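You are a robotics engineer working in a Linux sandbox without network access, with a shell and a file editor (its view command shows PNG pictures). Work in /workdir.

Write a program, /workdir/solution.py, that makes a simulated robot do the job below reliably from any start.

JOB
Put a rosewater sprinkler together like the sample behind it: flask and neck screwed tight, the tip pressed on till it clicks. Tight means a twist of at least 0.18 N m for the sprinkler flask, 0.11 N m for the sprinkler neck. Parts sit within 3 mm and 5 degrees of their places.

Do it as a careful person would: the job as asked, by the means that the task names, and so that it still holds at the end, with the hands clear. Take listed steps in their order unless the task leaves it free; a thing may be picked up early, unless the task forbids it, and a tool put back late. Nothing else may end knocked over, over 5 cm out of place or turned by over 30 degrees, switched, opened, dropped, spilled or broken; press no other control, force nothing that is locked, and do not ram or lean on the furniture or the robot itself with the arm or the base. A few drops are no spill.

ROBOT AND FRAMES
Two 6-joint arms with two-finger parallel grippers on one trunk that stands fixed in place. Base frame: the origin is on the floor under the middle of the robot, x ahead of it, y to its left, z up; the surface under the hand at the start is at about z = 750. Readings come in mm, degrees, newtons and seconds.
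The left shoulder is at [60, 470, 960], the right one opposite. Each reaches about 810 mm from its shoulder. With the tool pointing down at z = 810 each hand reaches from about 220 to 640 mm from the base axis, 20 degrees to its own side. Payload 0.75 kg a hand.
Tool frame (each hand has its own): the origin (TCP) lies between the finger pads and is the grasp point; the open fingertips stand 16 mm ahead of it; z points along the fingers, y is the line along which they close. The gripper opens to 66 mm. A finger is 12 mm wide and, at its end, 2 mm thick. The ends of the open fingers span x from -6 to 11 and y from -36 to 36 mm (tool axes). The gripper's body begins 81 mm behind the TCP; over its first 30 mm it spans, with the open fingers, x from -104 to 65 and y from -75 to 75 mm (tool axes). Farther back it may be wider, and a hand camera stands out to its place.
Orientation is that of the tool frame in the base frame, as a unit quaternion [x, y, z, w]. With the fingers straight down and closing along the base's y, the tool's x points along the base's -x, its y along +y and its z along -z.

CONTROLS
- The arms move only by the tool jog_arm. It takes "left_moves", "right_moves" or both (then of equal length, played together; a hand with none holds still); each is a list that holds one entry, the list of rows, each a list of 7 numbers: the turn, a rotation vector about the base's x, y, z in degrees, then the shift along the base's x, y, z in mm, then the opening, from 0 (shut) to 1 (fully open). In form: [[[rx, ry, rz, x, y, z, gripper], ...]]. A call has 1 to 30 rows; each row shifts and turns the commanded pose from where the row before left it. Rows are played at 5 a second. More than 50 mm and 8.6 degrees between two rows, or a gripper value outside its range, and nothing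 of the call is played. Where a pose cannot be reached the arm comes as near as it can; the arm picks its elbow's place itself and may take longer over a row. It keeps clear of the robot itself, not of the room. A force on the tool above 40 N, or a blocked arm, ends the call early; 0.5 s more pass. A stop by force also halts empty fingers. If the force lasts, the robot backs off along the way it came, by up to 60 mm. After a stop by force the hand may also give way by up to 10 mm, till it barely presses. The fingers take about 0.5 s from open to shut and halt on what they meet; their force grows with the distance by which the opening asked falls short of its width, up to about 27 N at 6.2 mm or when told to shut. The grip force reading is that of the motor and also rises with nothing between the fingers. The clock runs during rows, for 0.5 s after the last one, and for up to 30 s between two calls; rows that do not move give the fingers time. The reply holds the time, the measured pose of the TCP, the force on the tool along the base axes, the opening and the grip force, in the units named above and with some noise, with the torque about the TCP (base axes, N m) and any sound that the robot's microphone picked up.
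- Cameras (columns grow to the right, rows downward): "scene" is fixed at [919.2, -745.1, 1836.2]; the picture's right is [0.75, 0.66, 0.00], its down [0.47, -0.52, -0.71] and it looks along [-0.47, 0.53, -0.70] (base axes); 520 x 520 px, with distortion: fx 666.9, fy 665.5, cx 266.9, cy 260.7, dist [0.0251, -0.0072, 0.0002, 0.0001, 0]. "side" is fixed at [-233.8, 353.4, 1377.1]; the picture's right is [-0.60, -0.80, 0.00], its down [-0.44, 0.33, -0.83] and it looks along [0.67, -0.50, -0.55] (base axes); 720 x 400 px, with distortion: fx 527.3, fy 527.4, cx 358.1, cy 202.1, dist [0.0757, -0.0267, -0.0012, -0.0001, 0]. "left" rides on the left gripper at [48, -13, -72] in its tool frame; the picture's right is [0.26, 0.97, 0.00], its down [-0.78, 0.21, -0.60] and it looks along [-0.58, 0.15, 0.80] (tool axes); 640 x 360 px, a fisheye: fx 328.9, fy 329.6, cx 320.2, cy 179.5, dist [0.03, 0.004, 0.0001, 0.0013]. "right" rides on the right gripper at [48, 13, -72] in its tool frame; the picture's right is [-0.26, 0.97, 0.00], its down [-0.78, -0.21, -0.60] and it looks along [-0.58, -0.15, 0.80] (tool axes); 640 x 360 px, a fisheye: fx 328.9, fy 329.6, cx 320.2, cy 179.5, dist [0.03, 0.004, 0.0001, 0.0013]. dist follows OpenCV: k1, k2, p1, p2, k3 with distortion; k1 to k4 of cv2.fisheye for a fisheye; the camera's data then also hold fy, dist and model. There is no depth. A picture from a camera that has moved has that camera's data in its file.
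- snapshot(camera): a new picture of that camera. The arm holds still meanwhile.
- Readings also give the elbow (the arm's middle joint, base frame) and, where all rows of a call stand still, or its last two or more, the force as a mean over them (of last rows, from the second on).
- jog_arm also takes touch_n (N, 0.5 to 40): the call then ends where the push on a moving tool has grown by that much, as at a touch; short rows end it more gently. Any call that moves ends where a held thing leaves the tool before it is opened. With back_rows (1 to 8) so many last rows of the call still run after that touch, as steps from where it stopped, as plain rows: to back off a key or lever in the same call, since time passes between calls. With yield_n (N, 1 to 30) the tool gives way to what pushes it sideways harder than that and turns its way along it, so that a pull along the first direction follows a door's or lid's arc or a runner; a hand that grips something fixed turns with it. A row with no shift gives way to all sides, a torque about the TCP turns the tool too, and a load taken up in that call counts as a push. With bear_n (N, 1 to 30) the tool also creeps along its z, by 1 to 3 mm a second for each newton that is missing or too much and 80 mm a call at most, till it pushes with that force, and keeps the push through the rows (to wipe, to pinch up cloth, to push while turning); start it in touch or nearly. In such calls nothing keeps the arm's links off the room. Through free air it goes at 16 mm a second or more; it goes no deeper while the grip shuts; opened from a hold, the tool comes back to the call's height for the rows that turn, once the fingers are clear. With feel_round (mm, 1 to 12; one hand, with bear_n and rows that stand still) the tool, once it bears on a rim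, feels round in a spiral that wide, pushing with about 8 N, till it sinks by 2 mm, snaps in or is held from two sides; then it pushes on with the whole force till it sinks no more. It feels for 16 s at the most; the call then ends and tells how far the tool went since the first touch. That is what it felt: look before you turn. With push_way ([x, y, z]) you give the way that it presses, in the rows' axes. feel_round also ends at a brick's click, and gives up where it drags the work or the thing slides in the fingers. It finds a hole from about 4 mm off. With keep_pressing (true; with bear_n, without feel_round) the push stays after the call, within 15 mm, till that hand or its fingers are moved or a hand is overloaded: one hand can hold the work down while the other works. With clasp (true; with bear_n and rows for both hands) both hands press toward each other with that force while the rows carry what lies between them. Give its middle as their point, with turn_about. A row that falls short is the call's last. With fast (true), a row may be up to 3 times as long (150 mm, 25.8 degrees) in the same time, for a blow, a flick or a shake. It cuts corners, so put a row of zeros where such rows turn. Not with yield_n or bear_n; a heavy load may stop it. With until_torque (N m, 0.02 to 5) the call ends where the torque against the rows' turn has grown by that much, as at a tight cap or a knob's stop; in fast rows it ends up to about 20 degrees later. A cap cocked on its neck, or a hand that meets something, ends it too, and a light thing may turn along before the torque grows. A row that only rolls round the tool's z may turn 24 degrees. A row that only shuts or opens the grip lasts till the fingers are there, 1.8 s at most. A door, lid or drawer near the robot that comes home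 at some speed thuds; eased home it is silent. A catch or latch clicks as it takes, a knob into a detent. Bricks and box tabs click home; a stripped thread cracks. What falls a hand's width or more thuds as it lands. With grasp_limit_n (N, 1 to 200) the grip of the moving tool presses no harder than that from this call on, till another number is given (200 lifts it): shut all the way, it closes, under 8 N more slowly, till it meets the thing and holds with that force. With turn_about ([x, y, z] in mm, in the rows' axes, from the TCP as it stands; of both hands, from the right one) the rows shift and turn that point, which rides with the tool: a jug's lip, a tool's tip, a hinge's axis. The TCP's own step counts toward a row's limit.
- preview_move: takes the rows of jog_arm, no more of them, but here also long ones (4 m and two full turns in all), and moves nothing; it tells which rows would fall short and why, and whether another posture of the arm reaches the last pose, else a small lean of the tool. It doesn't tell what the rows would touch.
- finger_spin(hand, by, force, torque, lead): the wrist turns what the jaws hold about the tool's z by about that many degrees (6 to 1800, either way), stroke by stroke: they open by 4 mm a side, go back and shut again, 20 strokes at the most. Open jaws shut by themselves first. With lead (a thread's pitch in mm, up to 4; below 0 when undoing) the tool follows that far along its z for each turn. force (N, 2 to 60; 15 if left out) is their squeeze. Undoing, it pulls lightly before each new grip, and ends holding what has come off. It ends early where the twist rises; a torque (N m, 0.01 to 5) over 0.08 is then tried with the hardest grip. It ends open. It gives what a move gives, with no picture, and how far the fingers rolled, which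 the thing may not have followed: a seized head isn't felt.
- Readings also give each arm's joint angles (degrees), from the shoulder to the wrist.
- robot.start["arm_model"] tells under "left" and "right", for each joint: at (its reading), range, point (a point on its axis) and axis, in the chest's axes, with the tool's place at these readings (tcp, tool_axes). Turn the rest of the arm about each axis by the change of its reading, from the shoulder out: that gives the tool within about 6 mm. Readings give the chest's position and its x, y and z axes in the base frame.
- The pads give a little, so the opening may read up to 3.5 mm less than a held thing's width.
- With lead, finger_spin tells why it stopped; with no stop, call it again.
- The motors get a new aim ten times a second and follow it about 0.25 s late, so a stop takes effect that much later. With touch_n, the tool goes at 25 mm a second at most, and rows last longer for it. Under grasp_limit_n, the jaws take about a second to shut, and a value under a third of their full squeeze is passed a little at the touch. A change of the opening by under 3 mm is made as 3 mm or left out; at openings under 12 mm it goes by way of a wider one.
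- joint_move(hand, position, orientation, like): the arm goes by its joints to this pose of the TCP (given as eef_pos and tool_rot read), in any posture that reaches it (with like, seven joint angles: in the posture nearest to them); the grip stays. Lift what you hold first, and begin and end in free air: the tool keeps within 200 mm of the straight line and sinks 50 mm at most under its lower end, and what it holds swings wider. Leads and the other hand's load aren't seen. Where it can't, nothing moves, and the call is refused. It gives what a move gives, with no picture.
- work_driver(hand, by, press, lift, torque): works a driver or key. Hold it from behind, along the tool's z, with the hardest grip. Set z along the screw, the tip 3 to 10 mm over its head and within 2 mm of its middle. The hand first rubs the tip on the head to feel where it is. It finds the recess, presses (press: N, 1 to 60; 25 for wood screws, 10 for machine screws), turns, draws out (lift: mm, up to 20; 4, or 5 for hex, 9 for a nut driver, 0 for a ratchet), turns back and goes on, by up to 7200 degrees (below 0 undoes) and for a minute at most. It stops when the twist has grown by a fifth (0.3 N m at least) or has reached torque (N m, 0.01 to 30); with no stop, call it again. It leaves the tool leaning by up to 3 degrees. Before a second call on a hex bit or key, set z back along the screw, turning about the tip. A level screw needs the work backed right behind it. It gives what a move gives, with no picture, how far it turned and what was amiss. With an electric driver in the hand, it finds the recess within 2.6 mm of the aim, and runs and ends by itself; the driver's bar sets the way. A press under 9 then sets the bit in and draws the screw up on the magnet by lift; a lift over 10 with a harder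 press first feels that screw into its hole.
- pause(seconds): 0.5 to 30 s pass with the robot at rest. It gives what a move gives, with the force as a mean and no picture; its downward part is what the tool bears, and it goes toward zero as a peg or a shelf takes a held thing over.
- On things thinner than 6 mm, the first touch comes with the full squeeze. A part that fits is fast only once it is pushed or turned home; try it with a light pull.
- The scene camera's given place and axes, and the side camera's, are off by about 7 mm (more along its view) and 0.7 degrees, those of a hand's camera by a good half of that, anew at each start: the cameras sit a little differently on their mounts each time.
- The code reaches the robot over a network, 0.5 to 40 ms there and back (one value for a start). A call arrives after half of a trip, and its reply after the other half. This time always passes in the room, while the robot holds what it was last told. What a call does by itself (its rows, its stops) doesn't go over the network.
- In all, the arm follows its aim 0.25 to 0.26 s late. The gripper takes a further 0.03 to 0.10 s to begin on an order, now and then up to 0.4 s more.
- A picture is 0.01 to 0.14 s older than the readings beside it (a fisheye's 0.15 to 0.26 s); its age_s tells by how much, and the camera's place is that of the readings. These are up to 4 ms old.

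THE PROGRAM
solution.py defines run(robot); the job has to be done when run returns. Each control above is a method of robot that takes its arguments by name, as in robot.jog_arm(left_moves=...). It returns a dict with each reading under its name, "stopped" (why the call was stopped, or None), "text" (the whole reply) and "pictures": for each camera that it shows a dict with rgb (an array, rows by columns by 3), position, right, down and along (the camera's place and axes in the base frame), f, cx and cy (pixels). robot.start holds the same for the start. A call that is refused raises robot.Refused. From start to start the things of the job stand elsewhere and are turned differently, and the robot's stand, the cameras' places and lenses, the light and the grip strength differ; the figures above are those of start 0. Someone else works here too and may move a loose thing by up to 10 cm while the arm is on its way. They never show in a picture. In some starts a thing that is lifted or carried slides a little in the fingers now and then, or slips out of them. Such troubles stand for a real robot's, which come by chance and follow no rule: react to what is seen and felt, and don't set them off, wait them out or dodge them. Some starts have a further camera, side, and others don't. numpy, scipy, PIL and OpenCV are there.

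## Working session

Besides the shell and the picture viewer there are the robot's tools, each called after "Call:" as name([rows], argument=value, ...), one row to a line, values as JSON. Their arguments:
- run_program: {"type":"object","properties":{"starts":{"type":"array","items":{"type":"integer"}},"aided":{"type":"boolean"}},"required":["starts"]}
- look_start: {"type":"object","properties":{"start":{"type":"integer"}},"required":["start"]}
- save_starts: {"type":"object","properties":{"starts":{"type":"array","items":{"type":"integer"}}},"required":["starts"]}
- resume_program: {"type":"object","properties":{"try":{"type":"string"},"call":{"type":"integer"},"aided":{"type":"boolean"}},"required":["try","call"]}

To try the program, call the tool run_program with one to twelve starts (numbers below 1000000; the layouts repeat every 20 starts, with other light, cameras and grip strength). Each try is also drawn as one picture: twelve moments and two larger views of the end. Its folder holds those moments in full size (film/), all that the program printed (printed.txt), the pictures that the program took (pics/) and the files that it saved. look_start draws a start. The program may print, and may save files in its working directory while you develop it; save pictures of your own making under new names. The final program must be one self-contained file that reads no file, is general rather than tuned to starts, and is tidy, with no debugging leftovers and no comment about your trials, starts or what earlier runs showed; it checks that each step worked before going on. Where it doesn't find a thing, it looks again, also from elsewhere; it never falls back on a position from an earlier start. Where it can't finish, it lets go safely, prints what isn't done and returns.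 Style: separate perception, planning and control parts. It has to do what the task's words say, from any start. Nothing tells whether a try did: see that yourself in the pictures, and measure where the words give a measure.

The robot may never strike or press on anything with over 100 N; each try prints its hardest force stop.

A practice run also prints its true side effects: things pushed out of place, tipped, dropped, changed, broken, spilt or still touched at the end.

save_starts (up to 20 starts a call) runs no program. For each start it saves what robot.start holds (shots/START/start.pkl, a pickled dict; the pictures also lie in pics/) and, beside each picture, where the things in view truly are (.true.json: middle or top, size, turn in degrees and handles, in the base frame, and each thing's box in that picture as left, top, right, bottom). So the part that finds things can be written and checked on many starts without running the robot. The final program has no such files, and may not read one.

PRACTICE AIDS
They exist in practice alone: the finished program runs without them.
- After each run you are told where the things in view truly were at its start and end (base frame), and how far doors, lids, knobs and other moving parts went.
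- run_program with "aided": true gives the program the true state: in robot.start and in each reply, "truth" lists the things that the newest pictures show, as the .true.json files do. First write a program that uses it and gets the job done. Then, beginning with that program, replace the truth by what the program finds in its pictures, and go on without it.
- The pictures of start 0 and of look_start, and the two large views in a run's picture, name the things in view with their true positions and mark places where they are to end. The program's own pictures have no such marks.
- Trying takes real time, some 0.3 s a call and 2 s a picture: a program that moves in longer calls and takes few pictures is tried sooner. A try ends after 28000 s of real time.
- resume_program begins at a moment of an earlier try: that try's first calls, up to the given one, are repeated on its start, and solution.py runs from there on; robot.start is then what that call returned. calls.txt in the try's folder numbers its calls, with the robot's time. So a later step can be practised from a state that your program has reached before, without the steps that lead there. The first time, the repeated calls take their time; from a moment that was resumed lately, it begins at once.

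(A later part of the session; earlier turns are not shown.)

```bash
cd /workdir && cat src/b_belief.py
```

```text
# ======================================================================== perception: pictures

class Picture:
    """A picture with its colours sorted into materials, and with the robot's own parts masked."""

    def __init__(self, camera, data, joints, gaps):
        self.camera, self.joints, self.gaps = camera, joints, gaps
        self.lens = Lens(data)
        self.given = given_pose(data)
        rgb = data["rgb"].astype(np.float32)
        lab = cv2.cvtColor(cv2.GaussianBlur(rgb / 255, (0, 0), 0.7), cv2.COLOR_RGB2Lab)
        self.materials = self._materials(rgb)
        self.colour = np.dstack([lab * np.float32([0.6, 1, 1]), 20 * ramp(self.materials[ENAMEL], 0.35, 1)])
        self.masked = self._robot_mask(rgb)

    @staticmethod
    def _materials(rgb):
        smooth = np.log(cv2.GaussianBlur(rgb, (0, 0), 0.8) + 12)
        red, yellow = smooth[..., 0] - smooth[..., 1], smooth[..., 1] - smooth[..., 2]
        light = rgb.mean(2)
        grey = (light > 60) & (rgb.max(2) < 245) & (np.abs(red - 0.03) < 0.1) & (np.abs(yellow - 0.1) < 0.11)
        if grey.sum() < 100:
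            grey = np.ones_like(grey)
        red, yellow, level = red - np.median(red[grey]), yellow - np.median(yellow[grey]), np.median(light[grey])
        glare = ramp(smooth[..., :2].mean(2), np.log(min(1.45 * level, 225) + 12), np.log(min(1.8 * level, 250) + 13))
        lit = ramp(light, 25, 45)
        felt = ramp(-red, 0.12, 0.3)
        wood = ramp(red, 0.04, 0.13) * ramp(yellow, 0.03, 0.1) * lit
        brass = np.maximum(ramp(yellow, 0.06, 0.18) * ramp(red, -0.35, -0.15) * ramp(red, 0.22, 0.12) * lit, glare)
        copper = np.maximum(ramp(red, 0.12, 0.3), 0.7 * glare)
        enamel = cv2.morphologyEx(ramp(-red, 0.38, 0.68), cv2.MORPH_CLOSE, cv2.getStructuringElement(cv2.MORPH_ELLIPSE, (7, 7)))
        rubber = ramp(light, 0.7 * level, 0.4 * level) * (1 - felt)
        return np.float32([felt, wood, brass, copper, np.maximum(enamel, 0.35 * felt), rubber])

    @staticmethod
    def _robot_mask(rgb):
        smooth = cv2.GaussianBlur(rgb, (0, 0), 1.5)
        light = smooth.mean(2)
        dark = (light < 0.42 * np.percentile(light, 75)) & (smooth[..., 1] - smooth[..., 0] < 9)
        dark = cv2.morphologyEx(dark.astype(np.uint8), cv2.MORPH_OPEN, np.ones((5, 5)))
        _, labels, stats, _ = cv2.connectedComponentsWithStats(dark)
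        large = stats[:, cv2.CC_STAT_AREA] > 1500
        large[0] = False
        return cv2.dilate(large[labels].astype(np.uint8), np.ones((9, 9))) > 0

    def without(self, camera, bodies):
        """The same picture with some solids of revolution, given as shapes and poses, masked as well."""
        twin, mask = copy(self), np.zeros(self.masked.shape, np.uint8)
        for shape, frame in bodies:
            rings = inward(camera, outward(frame, shape.rings))
            for pair in zip(rings, rings[1:]):
                if np.min(pair, axis=(0, 1))[2] > 5:
                    cv2.fillConvexPoly(mask, cv2.convexHull(np.int32(self.lens.project(np.vstack(pair)).round())), 1)
        twin.masked = self.masked | (cv2.dilate(mask, np.ones((5, 5))) > 0)
        return twin

    @staticmethod
    def sample(image, pixels):
        pixels = pixels.astype(np.float32)
        return cv2.remap(image, pixels[..., 0], pixels[..., 1], cv2.INTER_LINEAR, borderMode=cv2.BORDER_REPLICATE)

    def material_at(self, camera, points, material):
        """How much the picture shows of a material at some points, and whether it shows those points at all."""
        local = inward(camera, points)
        pixels = self.lens.project(local)
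        shown = (local[..., 2] > 5) & self.lens.covers(pixels)
        columns, rows = np.moveaxis(np.round(pixels).astype(int) * shown[..., None], -1, 0)
        shown &= ~self.masked[rows, columns]
        return self.materials[material, rows, columns] * shown, shown

    def contrast(self, camera, inner, outer, material):
        """How much more of a material shows at the inner points than at the outer ones, and which pairs show."""
        (inside, shown), (outside, also_shown) = (self.material_at(camera, points, material) for points in (inner, outer))
        return (inside - outside) * (shown & also_shown), shown & also_shown

    def match(self, outline, spread):
        """For each outline point: how far along its normal the fitting edge lies, and how clear that edge is."""
        reach = np.ceil(3 * spread.max() + 2.5)
        steps = np.arange(-reach, reach + 0.1, 0.5)
        normals = outline["normal"]
        pixels = outline["pixel"][:, None] + steps[:, None] * normals[:, None]
        sideways = np.c_[normals[:, 1], -normals[:, 0]][:, None]
        colour = sum(self.sample(self.colour, pixels + k * sideways) for k in (-1, 0, 1)) / 3
        rows = np.arange(len(normals))
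        material = np.array([self.sample(layer, pixels) for layer in self.materials])[outline["material"], rows]
        slope = np.linalg.norm(colour[:, 2:] - colour[:, :-2], axis=2)[:, 2:-2]
        middle, steps = slope[:, 1:-1], steps[4:-4]
        crease = (outline["kind"] == CREASE)[:, None]
        gate = np.where(crease, 0.5 * (0.05 + material[:, :-8]), 0.05 + material[:, :-8] * (1 - 0.7 * material[:, 8:]))
        quality = ((middle >= slope[:, :-2]) & (middle > slope[:, 2:])) * middle / (middle + 5) * gate
        score = quality * np.exp(-steps ** 2 / (2 * spread[:, None] ** 2)) * (np.abs(steps) < 3 * spread[:, None])
        best = score.argmax(1)
        before, peak, after = (slope[rows, best + k] for k in range(3))
        fraction = 0.25 * (before - after) / np.minimum(before - 2 * peak + after, -1e-6)
        found = score[rows, best] > 0
        return (steps[best] + fraction) * found, quality[rows, best] * found


def given_pose(data):
    axes = Rotation.from_matrix(np.c_[data["right"], data["down"], data["along"]]).as_matrix()
    return pose(data["position"], axes)


def read_pose(reading, hand):
    return pose(reading[hand + "_eef_pos"], Rotation.from_quat(reading[hand + "_tool_rot"]).as_matrix())


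# ======================================================================== perception: where things are

# A thing with its nominal place in the frame of its parent: the room (None), a hand or another body.
Body = namedtuple("Body", "shape parent place")


class Belief:
    """One Gaussian over the arms' joint errors, the cameras' mounts and the poses of all bodies.

    Each has a block of six numbers. Pictures update them all at once, by fitting outlines to edges.
    """
    JOINT_ERROR = np.array([1.5, 1.5, 1.5, 2.5, 2.5, 3.0])
    JOINT_DRIFT = np.array([0.06, 0.08, 0.08, 0.15, 0.15, 0.15])
    DRIFT_LENGTH = 15.0
    HAND_MOUNT = np.array([0.45, 0.45, 0.45, 2.5, 2.5, 5.0])
    FIXED_MOUNT = np.array([0.6, 0.6, 0.6, 6.0, 6.0, 12.0])
    EDGE_NOISE = 1.5
    SPREADS = (9.0, 6.0, 4.0, 2.8, 2.0, 1.4, 1.1)

    def __init__(self, start):
        self.mean, self.covariance = np.zeros(0), np.zeros((0, 0))
        self.blocks, self.priors, self.bodies = {}, {}, {}
        self.chains = {hand: Chain(start, hand) for hand in HANDS}
        self.mounts = {hand: inverse(read_pose(start, hand)) @ given_pose(start["pictures"][hand]) for hand in HANDS}
        self.joints = {hand: self.chains[hand].zero for hand in HANDS}
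        self.cameras = tuple(start["pictures"])
        for hand in HANDS:
            self._restart(("error", hand), self.JOINT_ERROR)
            self._restart(("drift", hand), self.JOINT_DRIFT)
        for camera in self.cameras:
            self._restart(("mount", camera), self.HAND_MOUNT if camera in HANDS else self.FIXED_MOUNT)

    # ---------------------------------------------------------------- bookkeeping

    def _restart(self, key, sigma):
        if key not in self.blocks:
            self.blocks[key] = slice(len(self.mean), len(self.mean) + 6)
            self.mean, self.covariance = np.pad(self.mean, (0, 6)), np.pad(self.covariance, (0, 6))
        block = self.blocks[key]
        self.priors[key] = np.square(sigma)
        self.mean[block] = self.covariance[block] = self.covariance[:, block] = 0
        self.covariance[block, block] = np.diag(self.priors[key])

    def copy(self):
        twin = copy(self)
        for field in ("mean", "covariance", "blocks", "priors", "bodies", "joints"):
            setattr(twin, field, getattr(self, field).copy())
        return twin

    def put(self, name, parent, place, sigma):
        """Starts a body anew at a place in its parent's frame; sigma is for its turn, then its shift."""
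        self.bodies[name] = Body(SHAPES[name], parent, place)
        self._restart(name, sigma)

    def loosen(self, key, sigma):
        block = self.blocks[key]
        self.covariance[block, block] += np.diag(np.square(sigma))

    def forget_certainty(self):
        """Keeps the estimates but returns to the first uncertainty, so that pictures can be used once more."""
        self.covariance = np.diag(np.concatenate([self.priors[key] for key in self.blocks]))

    def hand_over(self, name, parent, sigma):
        """Ties a body, where it stands, to another parent, and adds to its uncertainty."""
        body, block = self.bodies[name], self.blocks[name]
        frame, twists = self.frame(name)
        parent_frame, parent_twists = self.frame(parent)
        change = np.eye(len(self.mean))
        change[block] = np.linalg.solve(self._own_twists(frame, frame), twists - parent_twists)
        self.covariance = change @ self.covariance @ change.T
        self.bodies[name] = body._replace(parent=parent, place=inverse(parent_frame) @ frame)
        self.mean[block] = 0
        self.loosen(name, sigma)

    def follow(self, joints):
        """Takes the arms' new readings; what was learnt for one posture only fades as they leave it."""
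        for hand in HANDS:
            keep = self._kept_drift(hand, joints[hand])
            block = self.blocks["drift", hand]
            self.mean[block] *= keep
            self.covariance[block] *= keep
            self.covariance[:, block] *= keep
            self.loosen(("drift", hand), self.JOINT_DRIFT * np.sqrt(1 - keep ** 2))
            self.joints[hand] = joints[hand]

    def _kept_drift(self, hand, joints):
        way = np.linalg.norm((joints - self.joints[hand]) * [1, 1, 1, 1, 1, 0.1])
        return np.exp(-way / self.DRIFT_LENGTH)

    def carrier(self, name):
        """The hand that a body goes with, or None."""
        while name in self.bodies:
            name = self.bodies[name].parent
        return name

    def stack(self, name):
        """A body and all that sit on it."""
        return [name, *(upper for other, body in self.bodies.items() if body.parent == name for upper in self.stack(other))]

    def ground(self, points):
        """The height of the table, or of a board's felt, under some points."""
        over = [(np.abs(inward(self.pose(name), points)[..., :2]) < SHAPES[name].half).all(-1) for name in BOARDS]
        return TABLE_Z + Board.felt_z * np.any(over, axis=0)

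    def joint_error(self, hand, joints):
        """True less read joint angles, near these readings."""
        drift = self.mean[self.blocks["drift", hand]] * self._kept_drift(hand, joints)
        return self.mean[self.blocks["error", hand]] + drift

    # ---------------------------------------------------------------- frames

    @staticmethod
    def _own_twists(frame, nominal):
        axes = frame[:3, :3] * DEG
        return np.block([[axes, np.zeros((3, 3))], [np.cross(frame[:3, 3], axes.T).T, nominal[:3, :3]]])

    def _displaced(self, key, nominal, twists):
        block = self.blocks[key]
        frame = nominal @ pose(self.mean[block][3:], turn(self.mean[block][:3]))
        twists = twists.copy()
        twists[:, block] += self._own_twists(frame, nominal)
        return frame, twists

    def frame(self, name):
        """The pose of a body or a tool, and how each number of the estimate moves it."""
        twists = np.zeros((6, len(self.mean)))
        if name is None:
            return np.eye(4), twists
        if name in HANDS:
            joints = self.joints[name]
            tool, by_joint = self.chains[name].forward_twists(joints + self.joint_error(name, joints))
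            twists[:, self.blocks["error", name]] = twists[:, self.blocks["drift", name]] = by_joint
            return tool, twists
        body = self.bodies[name]
        parent, twists = self.frame(body.parent)
        return self._displaced(name, parent @ body.place, twists)

    def camera_frame(self, picture):
        if picture.camera not in HANDS:
            return self._displaced(("mount", picture.camera), picture.given, self.frame(None)[1])
        tool, twists = self.frame(picture.camera)
        return self._displaced(("mount", picture.camera), tool @ self.mounts[picture.camera], twists)

    def pose(self, name):
        return self.frame(name)[0]

    def position(self, name):
        return self.pose(name)[:3, 3]

    def relative(self, name, other):
        return inverse(self.pose(other)) @ self.pose(name)

    def doubt(self, name, other, point):
        """Covariance of the gap between two frames at a point of the room."""
        twists = self.frame(name)[1] - self.frame(other)[1]
        rates = twists[3:] + np.cross(twists[:3].T, point).T
        return rates @ self.covariance @ rates.T

    # ---------------------------------------------------------------- fitting

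    def outline(self, picture, names, spacing=3.5):
        """The visible edge points of these bodies, with the rate at which the estimate moves each across its edge."""
        camera, camera_twists = self.camera_frame(picture)
        lens, eye = picture.lens, camera[:3, 3]
        frames = {name: self.frame(name) for name in self.bodies}
        seen = [(name, self.bodies[name].shape, *frames[name]) for name in names]
        fingers = None
        if picture.camera in HANDS:
            fingers, (tool, tool_twists) = Fingers(picture.gaps[picture.camera]), self.frame(picture.camera)
            if fingers.gap > Fingers.SMALLEST_GAP:
                seen.append(("fingers", fingers, tool, tool_twists))
        pieces = []
        for name, shape, frame, twists in seen:
            step = spacing * np.linalg.norm(eye - frame[:3, 3]) / lens.focal[0]
            points, tangents, normals, kind, material, weight = shape.edges(inward(frame, eye), step)
            points = outward(frame, points)
            local = inward(camera, points)
            pixels = lens.project(local)
            keep = (local[:, 2] > 5) & lens.covers(pixels)
            if name != "fingers":
                if self.bodies[name].parent != picture.camera:
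                    keep[keep] = ~picture.masked[pixels[keep, 1].astype(int), pixels[keep, 0].astype(int)]
                if fingers:
                    keep &= ~fingers.hides(inward(tool, eye), inward(tool, points))
            for other, body in self.bodies.items():
                keep[keep] = ~self._hidden(body.shape, frames[other][0], eye, points[keep], -0.25 if other == name else 1.0)
            rates = np.stack([(lens.project(local[keep] + 1e-2 * axis) - pixels[keep]) / 1e-2 for axis in camera[:3, :3]], -1)
            along = unit(np.einsum("nij,nj->ni", rates, tangents[keep] @ frame[:3, :3].T))
            across = np.c_[-along[:, 1], along[:, 0]]
            gradient = np.einsum("ni,nij->nj", across, rates)
            side = np.where((gradient * (normals[keep] @ frame[:3, :3].T)).sum(1, keepdims=True) < 0, -1.0, 1.0)
            gradient *= side
            pieces.append(dict(name=np.full(keep.sum(), name), pixel=pixels[keep], normal=across * side, kind=kind[keep],
                               material=material[keep], weight=weight[keep],
                               rate=np.c_[np.cross(points[keep], gradient), gradient] @ (twists - camera_twists)))
        return {key: np.concatenate([piece[key] for piece in pieces]) for key in pieces[0]} if pieces else None

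    @staticmethod
    def _hidden(shape, frame, eye, points, grow):
        middle = outward(frame, [0, 0, shape.height / 2]) - eye
        size = np.hypot(shape.radius, shape.height / 2) + 2
        near = np.linalg.norm(np.cross(unit(points - eye), middle), axis=1) < size
        if near.any():
            near[near] = shape.hides(inward(frame, eye), inward(frame, points[near]), grow)
        return near

    def observe(self, picture, names, pins=()):
        """Fits these bodies to the picture. Returns, for each, how well it fits (0 to 1) and its count of edge points.

        Pins (body, point on it, pixel) tell roughly where a body shows; they only start the fit.
        """
        prior, information = self.mean.copy(), np.linalg.inv(self.covariance)
        for _ in range(3 if pins else 0):
            rates, misses = self._pinned(picture, pins)
            self.mean += np.linalg.solve(information + rates.T @ rates / 4, rates.T @ misses / 4 + information @ (prior - self.mean))
        for widest in self.SPREADS:
            outline = self.outline(picture, names)
            if outline is None or len(outline["name"]) < 3:
                self.mean = prior
                return {name: (0.0, 0) for name in names}
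            rates = outline["rate"]
            spread = np.clip(2 * np.sqrt(((rates @ self.covariance) * rates).sum(1)), self.SPREADS[-1], widest)
            misses, quality = picture.match(outline, spread)
            step = np.zeros_like(prior)
            for _ in range(5):
                left = misses - rates @ step
                weight = quality * outline["weight"] / (1 + (left / (0.6 * spread)) ** 2) / self.EDGE_NOISE ** 2
                total = information + rates.T @ (rates * weight[:, None])
                step = np.linalg.solve(total, rates.T @ (weight * misses) + information @ (prior - self.mean))
            self.mean += step
        self.covariance = np.linalg.inv((total + total.T) / 2)
        agreement = quality * (np.abs(misses - rates @ step) < 1.2)
        limb = outline["kind"] == LIMB
        return {name: (float(agreement[mine].mean()) if mine.any() else 0.0, int(mine.sum()))
                for name in (*names, "fingers") for mine in [limb & (outline["name"] == name)]}

    def _pinned(self, picture, pins):
        camera, camera_twists = self.camera_frame(picture)
        rates, misses = [], []
        for name, point, pixel in pins:
            frame, twists = self.frame(name)
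            point = outward(frame, point)
            local = inward(camera, point)
            shown = picture.lens.project(local)
            gradient = (picture.lens.project(local + 1e-2 * camera[:3, :3]) - shown).T / 1e-2
            rates.append(np.c_[np.cross(point, gradient), gradient] @ (twists - camera_twists))
            misses.append(pixel - shown)
        return np.vstack(rates), np.concatenate(misses)
```

```bash
cd /workdir && cat src/c_eyes.py
```

```text
# ======================================================================== perception: finding things

def resting(shape, axis):
    """The pose in which a part with its axis this way rests on level ground, its heart over the origin."""
    rotation = rotation_onto(UP, axis)
    heart = rotation @ shape.heart.mean(0)
    return pose([-heart[0], -heart[1], -(shape.rings @ rotation[2]).min()], rotation)


def directions(tilts, step):
    """Directions at these angles from the vertical, about so many degrees apart."""
    return [turn(UP * heading) @ turn([0, tilt, 0]) @ UP for tilt in tilts
            for heading in np.linspace(0, 360, int(360 * np.sin(tilt * DEG) / step) + 1, endpoint=False)]


def probes(shape, frame, eye, pixel_angle, slack=0.0):
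    """Pairs of points just inside and just outside a shape's outline, or by some slack more."""
    local_eye = inward(frame, eye)
    pixel = pixel_angle * np.linalg.norm(local_eye)
    points, tangents, normals, kind, material, _ = shape.edges(local_eye, 5 * pixel + slack)
    keep = (kind == LIMB) & (material == shape.material) & ~shape.hides(local_eye, points, -0.25)
    across = unit(np.cross(tangents, points - local_eye))
    across *= np.sign((across * normals).sum(1, keepdims=True))
    depths = (3.0 * pixel, 8.0) if isinstance(shape, Board) else (2.0 * pixel + slack,)
    return [outward(frame, np.vstack([(points + side * depth * across)[keep] for depth in depths])) for side in (-1, 1)]


def filling(views, shape, stance, spots):
    """How much of a shape's material some views (picture, camera's pose) show at each spot, and how well each view shows it."""
    hearts = spots[:, None] + outward(stance, shape.heart)
    filled, shown = np.array([picture.material_at(camera, hearts, shape.material) for picture, camera in views]).mean(3).swapaxes(0, 1)
    return filled.sum(0) / np.maximum(shown.sum(0), 1), shown


def candidates(views, shape, stances, spots, count, slack=0.0):
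    """The few poses, each a stance at a spot, at which an outline stands out best in some views."""
    filled, shown = filling(views, shape, stances[0], spots)
    spots, shown, found = spots[filled > 0.4], shown[:, filled > 0.4], []
    tiles = spots[:, :2] // 60
    for tile in np.unique(tiles, axis=0):
        inside = (tiles == tile).all(1)
        near, middle = spots[inside], spots[inside].mean(0)
        clearest = [views[index] for index in np.argsort(-shown[:, inside].mean(1))[:4]]
        for stance in stances:
            contrast = np.zeros(len(near))
            for picture, camera in clearest:
                pair = probes(shape, shifted(stance, middle), camera[:3, 3], 1 / picture.lens.focal[0], slack)
                inner, outer = ((near - middle)[:, None] + points for points in pair)
                contrast += picture.contrast(camera, inner, outer, shape.material)[0].mean(1) / len(clearest)
            found.append((contrast.max(), shifted(stance, near[contrast.argmax()])))
    chosen = []
    for contrast, frame in sorted(found, key=lambda entry: -entry[0]):
        if contrast > 0.15 and len(chosen) < count and all(np.abs(difference(frame, other)).max() > 25 for other in chosen):
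            chosen.append(frame)
    return chosen


def spots_between(low, high, step=3.0):
    xs, ys = np.meshgrid(np.arange(low[0], high[0], step), np.arange(low[1], high[1], step))
    return np.c_[xs.ravel(), ys.ravel(), np.full(xs.size, TABLE_Z)]


# How well a thing fits a picture at a pose, and the pins that lead a fit there.
Sighting = namedtuple("Sighting", "score frame pins")


class Eyes:
    """Keeps the belief up to date with the robot's readings and pictures."""
    ON_PEG = (0.3, 0.3, 0.01, 0.5, 0.5, 0.2)
    ASTRAY = (8.0, 8.0, 0.01, 3.0, 3.0, 3.0)
    WORK_AREA = ((200, -480), (800, 480))
    FARTHEST_MOVE = 125.0
    MISFIT, GOOD_FIT, FEWEST_POINTS = 0.08, 0.16, 25
    PROMINENT = 0.33

    def __init__(self, robot):
        self.robot, self.belief = robot, Belief(robot.start)
        self.fits, self.missing, self.moved = {}, {*BOARDS, "foot", "sample"}, set()
        self.first_survey = None
        self.note(robot.start)

    def note(self, reply):
        self.reading = reply
        self.belief.follow({hand: chain.refine(chain.from_reading(reply[hand + "_joint angles"]), read_pose(reply, hand))
                            for hand, chain in self.belief.chains.items()})

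    def picture(self, camera):
        belief = self.belief
        data = self.robot.snapshot(camera=camera)["pictures"][camera]
        joints = dict(belief.joints)
        if camera in HANDS:
            joints[camera] = belief.chains[camera].refine(joints[camera], given_pose(data) @ inverse(belief.mounts[camera]))
            belief.follow(joints)
        return Picture(camera, data, joints, {hand: self.reading[hand + "_finger_gap"] for hand in HANDS})

    def look(self, camera):
        """Takes a picture and fits all things to it. Those that are missing or not in their places are sought."""
        belief, picture = self.belief, self.picture(camera)
        trial = belief.copy()
        self.fits = picture.fits = trial.observe(picture, list(belief.bodies))
        self.missing -= {name for name, (fit, count) in self.fits.items() if fit > self.GOOD_FIT and count > self.FEWEST_POINTS}
        wanted = [name for name in (*BOARDS, "foot", "sample") if name in self.missing or self._doubtful(name)]
        found = {name: self.seek(picture, name) for name in wanted}
        self.missing -= {name for name in wanted if found[name]}
        if wanted:
            gone = [part for name in wanted if not found[name] and self.misfits(name) for part in belief.stack(name)]
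            self.fits.update(belief.observe(picture, [name for name in belief.bodies if name not in gone], sum(found.values(), [])))
        else:
            belief.mean, belief.covariance = trial.mean, trial.covariance
        return picture

    def misfits(self, name):
        """Whether the last picture should have shown a thing and did not. The collar's glints blur it from afar."""
        fit, count = self.fits.get(name, (0.0, 0))
        return count >= self.FEWEST_POINTS * (2 if name == "collar" else 1) and fit < self.MISFIT

    def absent(self, name, pictures):
        """Whether some pictures should have shown a thing and none of them did."""
        fits = [fit for picture in pictures for fit, count in [picture.fits.get(name, (0.0, 0))] if count >= self.FEWEST_POINTS]
        return bool(fits) and max(fits) < self.GOOD_FIT

    def _doubtful(self, name):
        body = self.belief.bodies.get(name)
        return body is not None and body.parent is None and any(map(self.misfits, self.belief.stack(name)))

    def refit(self, pictures):
        """Uses pictures once more, now that everything in them is roughly known."""
        belief, joints = self.belief, dict(self.belief.joints)
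        belief.forget_certainty()
        for picture in pictures:
            belief.follow(picture.joints)
            belief.observe(picture, list(belief.bodies))
        belief.follow(joints)

    def table_edge(self, inside):
        """How near to the robot the table reaches: the first line across it, seen from a place known to be on it."""
        picture = self.picture("scene")
        fits = self.belief.observe(picture, list(self.belief.bodies))
        if max(fits[name][0] for name in BOARDS) < self.GOOD_FIT:
            return inside
        xs = np.arange(inside, inside - 200, -2.0)
        points = np.array([[[x, y, TABLE_Z] for y in range(-380, 381, 10)] for x in xs])
        colours = picture.sample(picture.colour, picture.lens.project(inward(self.belief.camera_frame(picture)[0], points)))
        change = np.linalg.norm(np.median(colours[6:] - colours[:-6], axis=1), axis=1)
        return xs[np.argmax(change > 2.2) + 3]

    # ---------------------------------------------------------------- things that stand on the table

    def _stand(self, belief, name, frame):
        """Starts a thing anew, roughly at a pose on the table; a new board comes with its parts."""
        new = name not in belief.bodies
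        belief.put(name, None, frame, (0.02, 0.02, 10.0 if name in BOARDS else 0.01, 40.0, 40.0, 0.1))
        if new and name in BOARDS:
            for part, (along, height) in SHAPES[name].pegs.items():
                belief.put(part, name, pose([along, 0, height]), self.ON_PEG)

    def _sighting(self, picture, name, frame):
        """Fits a thing and all on it, starting from a pose; the part that stands out least gives the score."""
        trial = self.belief.copy()
        self._stand(trial, name, frame)
        fit, count = trial.observe(picture, trial.stack(name))[name]
        camera = trial.camera_frame(picture)[0]
        score = min(self._prominence(picture, trial, part) for part in trial.stack(name) if part != "collar")
        if fit < self.GOOD_FIT or count < self.FEWEST_POINTS or not self._plausible(picture, trial, name):
            score = 0.0
        pins = [(name, point, picture.lens.project(inward(camera, outward(trial.pose(name), point))))
                for point in ([[60, 0, 10], [-60, 0, 10]] if name in BOARDS else [[0, 0, 10]])]
        return Sighting(score, frame, pins)

    @staticmethod
    def _prominence(picture, belief, name):
        """How clearly a body's material ends at its outline, from 0 to 1; 0 where too little of it is in view."""
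        camera, shape = belief.camera_frame(picture)[0], SHAPES[name]
        inner, outer = probes(shape, belief.pose(name), camera[:3, 3], 1 / picture.lens.focal[0])
        contrast, shown = picture.contrast(camera, inner, outer, shape.material)
        return contrast.sum() / max(shown.sum(), 0.75 * len(shown))

    def _plausible(self, picture, belief, name):
        """A foot stands on the bare table, and the sample's is the one that has a bead on it from the start."""
        if name not in ("foot", "sample"):
            return True
        camera, frame = belief.camera_frame(picture)[0], belief.pose(name)
        outer = probes(SHAPES["foot"], frame, camera[:3, 3], 1 / picture.lens.focal[0])[1]
        if picture.material_at(camera, outer[None], FELT)[0].mean() > 0.1 and name not in self.belief.bodies:
            return False
        return "bead" in belief.stack(name) or self._bears_bead(picture, belief, name) == (name == "sample")

    @staticmethod
    def _bears_bead(picture, belief, name):
        """Whether a foot has a bead on it, as the sample's has; None where the picture does not tell."""
        ring = outward(shifted(belief.pose(name), PARTS["bead"].home * UP), SHAPES["bead"].heart * [1.5, 1.5, 1])
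        camera = belief.camera_frame(picture)[0]
        copper, shown = picture.material_at(camera, ring[None], COPPER)
        brass = picture.material_at(camera, ring[None], BRASS)[0]
        return bool((copper > brass + 0.1).mean() > 0.2) if shown.all() else None

    def seek(self, picture, name):
        """Searches a picture for a thing on the table and starts it anew where it is found. Returns its pins."""
        belief, known = self.belief, name in self.belief.bodies
        place = belief.position(name) if known else None
        spots = spots_between(*((place - self.FARTHEST_MOVE, place + self.FARTHEST_MOVE) if known else self.WORK_AREA))
        stances = [pose(rotation=turn(UP * angle)) for angle in range(0, 360, 10 if name in BOARDS else 360)]
        frames = candidates([(picture, belief.camera_frame(picture)[0])], SHAPES[name], stances, spots, 4)
        best = max((self._sighting(picture, name, frame) for frame in frames), key=lambda sighting: sighting.score, default=None)
        if best is None or best.score < self.PROMINENT:
            return []
        if known:
            shift = np.linalg.norm(best.frame[:3, 3] - place)
            doubt = np.sqrt(np.trace(belief.doubt(name, picture.camera, place)))
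            if doubt > 5 and shift < 3 * doubt:
                return best.pins
            if shift > 5:
                self.moved.add(name)
        self._stand(belief, name, best.frame)
        return best.pins

    # ---------------------------------------------------------------- parts that have gone astray

    @staticmethod
    def _unexplained(belief, pictures):
        """Views, as pictures with their cameras' poses, in which all the known parts are masked."""
        trial, views = belief.copy(), []
        for picture in pictures:
            trial.follow(picture.joints)
            trial.observe(picture, list(trial.bodies))
            camera = trial.camera_frame(picture)[0]
            views.append((picture.without(camera, [(SHAPES[name], trial.pose(name)) for name in trial.bodies if name not in BOARDS]), camera))
        return views

    def glimpse(self, part, pictures):
        """Rough poses, the likeliest first, at which a lost part may stand or lie: on the ground, or on the work."""
        belief, shape = self.belief, SHAPES[part]
        spots = spots_between(*self.WORK_AREA)
        spots[:, 2] = belief.ground(spots)
        base = PARTS[part].base
        if base in belief.stack("foot"):
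            heights = np.arange(PARTS[part].loose, SHAPES[base].height + 3, 3.0)
            spots = np.vstack([spots, outward(belief.pose(base), heights[:, None] * UP)])
        stances = [resting(shape, axis) for axis in directions((0, 90), 1200 / max(shape.height, 30))]
        if self.first_survey:
            spots = spots[filling(self._unexplained(*self.first_survey), shape, stances[0], spots)[0] < 0.25]
        return candidates(self._unexplained(belief, pictures), shape, stances, spots, 3, slack=2.0)

    def pin_down(self, part, rough, pictures):
        """Fits a lost part, near a rough pose but turned in any way, to some near pictures. Returns whether it is there."""
        belief, shape = self.belief, SHAPES[part]
        skin, step = outward(rough, shape.skin), max(2.5, shape.radius / 6)
        spots = np.array(list(product(*(np.arange(low - 12, high + 12, step) for low, high in zip(skin.min(0), skin.max(0))))))
        apart = 14 if part == "neck" else 22.5
        stances = [pose(-rotation @ shape.heart.mean(0), rotation)
                   for axis in directions(np.arange(0, 91 if shape.bore else 170, apart), apart) for rotation in [rotation_onto(UP, axis)]]
        trials = [self._trial(part, frame, pictures) for frame in candidates(self._unexplained(belief, pictures), shape, stances, spots, 6, slack=1.0)]
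        score, frame = max(trials, key=lambda trial: trial[0], default=(0.0, None))
        if score > self.PROMINENT * self.GOOD_FIT:
            belief.put(part, None, frame, (3.0, 3.0, 0.01, 1.5, 1.5, 1.5))
        return part in belief.bodies

    def _trial(self, part, frame, pictures):
        """Fits a part to pictures, starting from a pose. Returns how well it fits, and the pose that it comes to."""
        for _ in range(2):
            trial, scores = self.belief.copy(), []
            trial.put(part, None, frame, self.ASTRAY)
            for picture in pictures:
                trial.follow(picture.joints)
                scores.append(trial.observe(picture, list(trial.bodies))[part][0] * self._prominence(picture, trial, part))
            frame = trial.pose(part)
        return np.mean(scores), frame
```

```bash
cd /workdir && cat src/d_planning.py
```

```text
# ======================================================================== planning

PAD = np.array([0.0, 0.0, 9.5])


def tool_axes(heading, tilt=0.0, roll=0.0):
    """The tool pointing down, then leaning so that it points toward the heading, then rolled about its own z."""
    return turn(UP * heading) @ turn([0, -tilt, 0]) @ np.diag([-1.0, 1.0, -1.0]) @ turn(UP * roll)


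def grasp_pose(grip, frame, axes):
    """The tool's pose, with these axes, for a grip on a part that has this frame."""
    return pose(outward(frame, grip.height * UP) - axes @ PAD, axes)


def holding_pose(hold, bottom, axes):
    """The tool's pose, with about these axes, in which a part held so stands upright with its bottom at a point."""
    axes = rotation_onto(axes @ hold[:3, 2], UP) @ axes
    return pose(bottom - axes @ hold[:3, 3], axes)


def backed_off(tool, distance):
    """A pose moved as nearly upward as it can be without its fingers moving across their gap."""
    return shifted(tool, distance * unit(UP - tool[2, 1] * tool[:3, 1]))


def approach_gap(grip):
    return min(OPENING, grip.width + 24)


class Gripper:
    """Boxes (low corner, high corner) around a gripper, in its tool's axes."""
    BODY = np.array([[[30, -35, -111], [70, 35, -62]], [[-104, -75, -140], [65, 75, -81]],
                     [[-55, -55, -240], [55, 55, -140]]], float)
    FINGER = np.array([[[-7, 0, 0], [12, 9, 17]], [[-14, 0, -20], [16, 18, 0]],
                       [[-23, 0, -45], [22, 32, -20]], [[-32, 0, -81], [30, 42, -45]]], float)

    @classmethod
    def fingers(cls, gap):
        one = cls.FINGER + [0, gap / 2, 0]
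        return np.concatenate([one, np.sort(one * [1, -1, 1], axis=1)])

    @staticmethod
    def around(shape, hold):
        heights = np.linspace(0, shape.height, 4)
        rings = [outward(hold, [[x * r, y * r, z] for x, y in ((1, 0), (0, 1), (-1, 0), (0, -1)) for z in (a, b)])
                 for a, b in zip(heights, heights[1:]) for r in [max(map(shape.radius_at, np.linspace(a, b, 5)))]]
        return np.array([[ring.min(0), ring.max(0)] for ring in rings])

    @staticmethod
    def distance(boxes, tool, points):
        """From the nearest point to the nearest box; below zero by how deep it lies inside."""
        if not len(points):
            return np.inf
        beyond = np.abs(inward(tool, points)[:, None] - boxes.mean(1)) - (boxes[:, 1] - boxes[:, 0]) / 2
        return float((np.linalg.norm(np.maximum(beyond, 0), axis=2) + np.minimum(beyond.max(2), 0)).min())

    @staticmethod
    def lowest(boxes, tool):
        return float(tool[2, 3] + np.minimum(boxes[:, 0] * tool[2, :3], boxes[:, 1] * tool[2, :3]).sum(1).min())


Gripper.SKIN = np.vstack([low + np.array(list(product(np.linspace(0, 1, count), repeat=3))) * (high - low)
                          for boxes, count in ((Gripper.BODY, 5), (Gripper.fingers(OPENING), 3)) for low, high in boxes])


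class Room:
    """What a hand has to keep clear of: the known things, and whatever may stand around the work area."""
    FENCE_DISTANCE, FENCE_HEIGHT = 68.0, 215.0
    FENCE_WAYS = np.array([turn(UP * angle)[:2, 0] for angle in range(-100, 101, 10)]).T
    SAFE = 1.0

    def __init__(self, belief, area, hands):
        self.points = {name: outward(belief.pose(name), body.shape.skin)
                       for name, body in belief.bodies.items() if belief.carrier(name) in (None, *hands)}
        self.points.update({hand: outward(belief.pose(hand), Gripper.SKIN) for hand in hands})
        self.fence = (area @ self.FENCE_WAYS).max(0) + self.FENCE_DISTANCE if len(area) else np.inf

    def clearance(self, tool, gap, load=None, touching=()):
        """The fingers and their load may come close to the things that they are to touch; the rest may not."""
        front = Gripper.fingers(gap) if load is None else np.concatenate([Gripper.fingers(gap), load])
        others = [points for name, points in self.points.items() if name not in touching]
        return min(Gripper.distance(Gripper.BODY, tool, np.vstack(list(self.points.values()))),
                   Gripper.distance(front, tool, np.vstack(others)),
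                   Gripper.lowest(Gripper.BODY, tool) - TABLE_Z - Board.felt_z,
                   np.inf if touching else Gripper.lowest(front, tool) - TABLE_Z - Board.felt_z)

    def risk(self, tool):
        """Zero for a gripper well within the fence around the work area or well over it; grows as it goes beyond."""
        points = outward(tool, Gripper.SKIN)
        beyond = np.minimum((points[:, :2] @ self.FENCE_WAYS - self.fence).max(1), TABLE_Z + self.FENCE_HEIGHT - points[:, 2])
        return max(0.0, beyond.max() + 15) / 12


class Planner:
    """Chooses places, grips, views and ways. Poses are true ones; postures are joint angles as they will read."""
    UPRIGHT_REACH = 548.0
    EASY_ELBOW = 58.0
    TILTS = (0, 12, 20, -20, 28, -28, 36, -36, 44, -44, 52, -52, 62, -62, 75, -75, 90, -90)
    LEAST_CLEARANCE = 6.0
    OVERVIEWS = ((400, 150, 0, 30), (420, 0, 10, 30), (380, 290, 0, 15), (540, 120, 20, 20), (300, 60, 0, 30))
    CLOSE_VIEWS = ((320, 15, 35), (290, 0, -35), (260, 25, 0))

    def __init__(self, belief):
        self.belief = belief
        self.area, self.table_edge = np.zeros((0, 2)), np.inf

    def mark_area(self):
        """The table is sure to be there between the places where the boards and the foot have stood."""
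        belief = self.belief
        rim = [belief.position("foot")[:2] + SHAPES["foot"].radius * turn(UP * a)[:2, 0] for a in range(0, 360, 30)]
        corners = [outward(belief.pose(name), np.c_[SHAPES[name].corners, np.zeros(4)])[:, :2] for name in BOARDS]
        self.area = cv2.convexHull(np.vstack([self.area, rim, *corners]).astype(np.float32))[:, 0]

    def room(self, *hands):
        """The room as it stands, with these hands in it."""
        return Room(self.belief, self.area, hands)

    def heading(self, hand, point):
        return bearing(point - self.belief.chains[hand].shoulder)

    def reach(self, hand, point):
        return np.linalg.norm((point - self.belief.chains[hand].shoulder)[..., :2], axis=-1)

    # ---------------------------------------------------------------- postures

    def _guess(self, hand, goal):
        """A rough posture for a pose: the arm turned toward the wrist, and the wrist turned as the pose has it."""
        chain = self.belief.chains[hand]
        joints = np.array([self.heading(hand, goal[:3, 3] - 200 * goal[:3, 2]), 25, 75, 0, 0, 0.0])
        straight = chain.forward(joints)[:3, :3]
        first, bend, last = Rotation.from_matrix(straight.T @ goal[:3, :3]).as_euler("ZYZ", degrees=True)
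        return joints + [0, 0, 0, -first, bend, -last]

    def posture(self, hand, goal, seed=None, spare=1.0):
        """The posture for a pose, or None where the arm would be stretched, at a limit or near a singular place."""
        chain = self.belief.chains[hand]
        joints = chain.solve(goal, self._guess(hand, goal) if seed is None else seed)
        if joints is None:
            return None
        joints = joints - self.belief.joint_error(hand, joints - self.belief.joint_error(hand, joints))
        low = np.maximum(chain.limits[:, 0] + 3, [-175, -175, 24 + 14 * spare, -165, 8 + 12 * spare, -175])
        high = np.minimum(chain.limits[:, 1] - 3, [175, 175, 175, 165, 175, 175])
        return joints if (joints > low).all() and (joints < high).all() else None

    def pose_at(self, hand, joints):
        return self.belief.chains[hand].forward(joints + self.belief.joint_error(hand, joints))

    def line(self, hand, joints, goal, step):
        """Postures along the straight way from a posture to a pose, or None."""
        start = self.pose_at(hand, joints)
        change = difference(goal, start)
        count = int(max(np.linalg.norm(change[3:]) / step, np.linalg.norm(change[:3]) / 5)) + 1
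        path = [joints]
        for share in np.arange(1, count + 1) / count:
            between = pose(start[:3, 3] + share * change[3:], turn(share * change[:3]) @ start[:3, :3])
            path.append(self.posture(hand, between, path[-1], spare=0.0))
            if path[-1] is None:
                return None
        return path[1:]

    def above(self, hand, tool, height):
        """The pose at a height straight over another, leaning outward as far as it takes to reach there."""
        across = turn(UP * self.heading(hand, tool[:3, 3]))[:, 1]
        for lean in range(0, 41, 5):
            top = pose([*tool[:2, 3], height], turn(-lean * across) @ tool[:3, :3])
            if self.posture(hand, top, spare=0.7) is not None:
                break
        return top

    def _raised(self, hand, joints, height):
        tool = self.pose_at(hand, joints)
        return [] if tool[2, 3] > height - 5 else self.line(hand, joints, self.above(hand, tool, height), 22)

    def route(self, hand, goal, gap, load=None):
        """Postures that lead up, across and down to a pose, no higher than it takes to stay clear of things."""
        start, end, room = self.belief.joints[hand], self.posture(hand, goal, spare=0.5), self.room(OTHER[hand])
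        if end is None:
            return None
        heights = [self.pose_at(hand, joints)[2, 3] for joints in (start, end)]
        for height in np.arange(min(heights), 1140, 20):
            up, down = self._raised(hand, start, height), self._raised(hand, end, height)
            if up is None or down is None:
                break
            first, last = ([start, *up][-1], [end, *down][-1])
            across = np.linspace(first, last, int(np.abs((last - first) * [1, 1, 1, 0.7, 0.7, 0.4]).sum() / 4) + 3)
            tools = [self.pose_at(hand, joints) for joints in across]
            risks = np.array([room.risk(tool) for tool in tools])
            valley = np.maximum(np.minimum.accumulate(risks), np.minimum.accumulate(risks[::-1])[::-1])
            if (risks <= np.maximum(valley + 0.1, room.SAFE)).all() and min(room.clearance(tool, gap, load) for tool in tools) > 14:
                return [*up, *across[1:], *[end, *down][-2::-1]]
        return None

    # ---------------------------------------------------------------- grips

    def _strain(self, hand, tool, rise, room, gap, touching):
        """The cost of working at a pose and of coming straight down to it from so much higher; None if it can't be."""
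        joints = self.posture(hand, tool)
        if joints is None or self.posture(hand, backed_off(tool, rise), joints) is None:
            return None
        clearance = min(room.clearance(backed_off(tool, share * rise), gap, None, touching) for share in (0, 0.5, 1))
        if clearance < self.LEAST_CLEARANCE:
            return None
        return (max(0.0, 18 - clearance) / 5 + room.risk(tool) + max(0.0, self.EASY_ELBOW - joints[2]) / 12
                + abs(joints[3]) / 60 + abs(joints[5]) / 120 + 3 * abs(tool[2, 1]))

    def _best_axes(self, hand, heading, tilt, pose_for, rise, room, gap, touching):
        best = None
        for offset in sorted(range(-160, 181, 20), key=abs):
            if best and best[0] < abs(offset) / 150:
                break
            tool = pose_for(tool_axes(heading + offset, tilt))
            cost = None if tool is None else self._strain(hand, tool, rise, room, gap, touching)
            if cost is not None and (best is None or cost < best[0]):
                best = cost, tool[:3, :3]
        return best

    def grasp(self, grip, part, axes):
        """The tool's pose for a grip on a part, raised as far as it takes to keep the fingertips off the ground."""
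        tool = grasp_pose(grip, self.belief.pose(part), axes)
        tips = outward(tool, list(product((-5, 9), np.outer((-0.5, 0.5), (grip.width, approach_gap(grip) + 6)).ravel(), (16.5,))))
        return shifted(tool, max(0.0, (self.belief.ground(tips) + 1 - tips[:, 2]).max()) * UP)

    def taking(self, hand, part, tilt, room):
        """Cost and axes of the best way for a hand to take a part with this tilt against the part's axis, or None."""
        frame, grip = self.belief.pose(part), PARTS[part].carry
        lean = rotation_onto(UP, frame[:3, 2])

        def pose_for(axes):
            tool = self.grasp(grip, part, lean @ axes)
            level = abs(tool[2, 1]) < 0.65 and angle_between(tool[:3, 2], -UP) < 46
            return tool if level and tool[2, 3] < grasp_pose(grip, frame, lean @ axes)[2, 3] + 6 else None
        heading = bearing(frame[:3, 2]) if angle_between(frame[:3, 2], UP) > 10 else self.heading(hand, frame[:3, 3])
        touching = (*self.belief.stack(part), self.belief.bodies[part].parent or part)
        return self._best_axes(hand, heading, tilt, pose_for, 30, room, approach_gap(grip), touching)

    def putting(self, hand, part, hold, bottom, room):
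        """Cost and axes of the best way to set a part, held so, down at a point, or None."""
        tilt = np.arctan2(-hold[0, 2], -hold[2, 2]) / DEG
        rise = 25 if part == "foot" else SHAPES[PARTS[part].base].height - PARTS[part].loose + 12
        return self._best_axes(hand, self.heading(hand, bottom), tilt, lambda axes: holding_pose(hold, bottom, axes), rise,
                               room, approach_gap(PARTS[part].carry), (part, *self.belief.stack("foot")))

    def grip(self, part, bottom, hands=HANDS):
        """The cost, hand and axes with which to take a part so that it can be put down at a point, or None."""
        room, best = self.room(), None
        lean = angle_between(self.belief.pose(part)[:3, 2], UP)
        for tilt, hand in product(self.TILTS, hands):
            cost = abs(tilt) / 20 + (0.7 if tilt and PARTS[part].thread else 0.0)
            farthest = max(self.reach(hand, bottom), self.reach(hand, self.belief.position(part)))
            if (best and best[0] < cost) or abs(tilt) < lean - 46 or abs(tilt) > lean + 46 or farthest > 595 + 205 * np.sin(abs(tilt) * DEG):
                continue
            hold = inverse(grasp_pose(PARTS[part].carry, np.eye(4), tool_axes(0, tilt)))
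            taking = self.taking(hand, part, tilt, room)
            putting = taking and self.putting(hand, part, hold, bottom, room)
            if putting and (best is None or cost + putting[0] + taking[0] < best[0]):
                best = cost + putting[0] + taking[0], hand, taking[1]
        return best

    # ---------------------------------------------------------------- places

    def driver(self, point):
        """The hand that can best stand upright over a point to screw there, or None."""
        hand = min(HANDS, key=lambda hand: self.reach(hand, point))
        return hand if self.reach(hand, point) < self.UPRIGHT_REACH + 12 else None

    def _leeway(self, spots):
        """How far a foot at these spots is from the boards."""
        gaps = [np.maximum(np.abs(inward(self.belief.pose(name), spots)[..., :2]) - SHAPES[name].half, 0) for name in BOARDS]
        return np.linalg.norm(gaps, axis=-1).min(0) - SHAPES["foot"].radius

    def _slide_lengths(self, start, spots):
        """The lengths of the foot's straight ways to some spots; endless where a board is in the way."""
        leeway = self._leeway(np.linspace(start, spots, 16))
        return np.where(leeway.min(0) >= min(8.0, leeway[0, 0] - 0.5), np.linalg.norm(spots - start, axis=1), np.inf)

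    def slide(self):
        """The foot's way, as two points, to the best free spot where a hand can screw; None if there is no such spot."""
        belief, start, high = self.belief, self.belief.position("foot"), self.area.max(0)
        low = np.minimum(self.area.min(0), [self.table_edge + 10, np.inf])
        table = cv2.convexHull(np.float32([*self.area, low, [low[0], high[1]]]))
        spots = np.vstack([start, spots_between(low, high, 6.0)])
        inside = np.array([cv2.pointPolygonTest(table, (float(x), float(y)), True) for x, y, _ in spots])
        free, reaches = self._leeway(spots), [self.reach(hand, spots) for hand in HANDS]
        near, far = np.min(reaches, axis=0), np.max(reaches, axis=0)
        cost = (np.maximum(near - 515, 0) / 20 + np.maximum(far - 600, 0) / 50 + np.maximum(25 - free, 0) / 10
                + np.maximum(45 - inside, 0) / 12)
        cost[1:] += 1.0
        for name in set(belief.bodies) - {*BOARDS, *belief.stack("foot")}:
            distance = np.linalg.norm((spots - belief.position(name))[:, :2], axis=1)
            cost += np.where(distance < (165 if name == "sample" else 55), np.inf, np.maximum(125 - distance, 0) / 40)
        fits = (near < self.UPRIGHT_REACH) & (far < 700) & (inside > 20) & (free > 10) & np.isfinite(cost)
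        if not fits.any():
            return None
        bends = np.vstack([start, spots[(inside > 0) & (free > 8) & (free < 30)][::7]])
        lengths = self._slide_lengths(start, bends)[:, None] + [self._slide_lengths(bend, spots[fits]) for bend in bends]
        lengths[1:] += 30
        total = cost[fits] + lengths / 300
        bend, site = np.unravel_index(total.argmin(), total.shape)
        return [bends[bend], spots[fits][site]] if np.isfinite(total.min()) else None

    # ---------------------------------------------------------------- views

    def view(self, hand, point, distance, tilt=0.0, offset=0.0, sight=22.0):
        """The tool's pose from which its camera has a point so many degrees off the way that the fingers point."""
        axes = tool_axes(self.heading(hand, point) + offset, tilt)
        line = axes @ [-np.sin(sight * DEG), 0, np.cos(sight * DEG)]
        return pose(point - distance * line - axes @ self.belief.mounts[hand][:3, 3], axes)

    def _free(self, hand, views, room):
        """Those of some poses that a hand can get to and that are well clear of everything."""
        return (tool for tool in views if room.risk(tool) <= room.SAFE and room.clearance(tool, OPENING) > 35
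                and self.posture(hand, tool) is not None and self.route(hand, tool, OPENING))

    def overviews(self, hand):
        """Poses high over the table from which a hand sees its side of it, the most telling ones first."""
        side = 1 if hand == "left" else -1
        views = [self.view(hand, np.array([x, y * side, TABLE_Z]), 400, tilt, offset * side) for x, y, tilt, offset in self.OVERVIEWS]
        return list(self._free(hand, views, self.room(OTHER[hand])))

    def close_views(self, hand, point, nearer=0):
        """Poses from which a hand sees a point from unlike sides; by so much nearer than usual where there is room."""
        room, views = self.room(OTHER[hand]), []
        for distance, tilt, offset in self.CLOSE_VIEWS:
            tools = (self.view(hand, point, distance + more, tilt, offset) for more in range(-nearer, 101, 25))
            views += islice(self._free(hand, tools, room), 1)
        return views

    def lookout(self, hand, point):
        """A pose from which a hand watches the other one work at a point, across that one's own view; or None."""
        worker, views = self.belief.pose(OTHER[hand]), []
        for distance, tilt, offset in product((220, 260, 300, 340), (34, 26, 18, 10), range(-45, 46, 15)):
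            tool = self.view(hand, point, distance, tilt, offset, sight=36.0)
            alike = abs(unit(tool[:2, 0]) @ unit(worker[:2, 0]))
            views.append((distance / 80 - tilt / 16 + abs(offset) / 90 + 2 * alike ** 2, tool))
        return next(self._free(hand, (tool for _, tool in sorted(views, key=lambda view: view[0])), self.room(OTHER[hand])), None)
```

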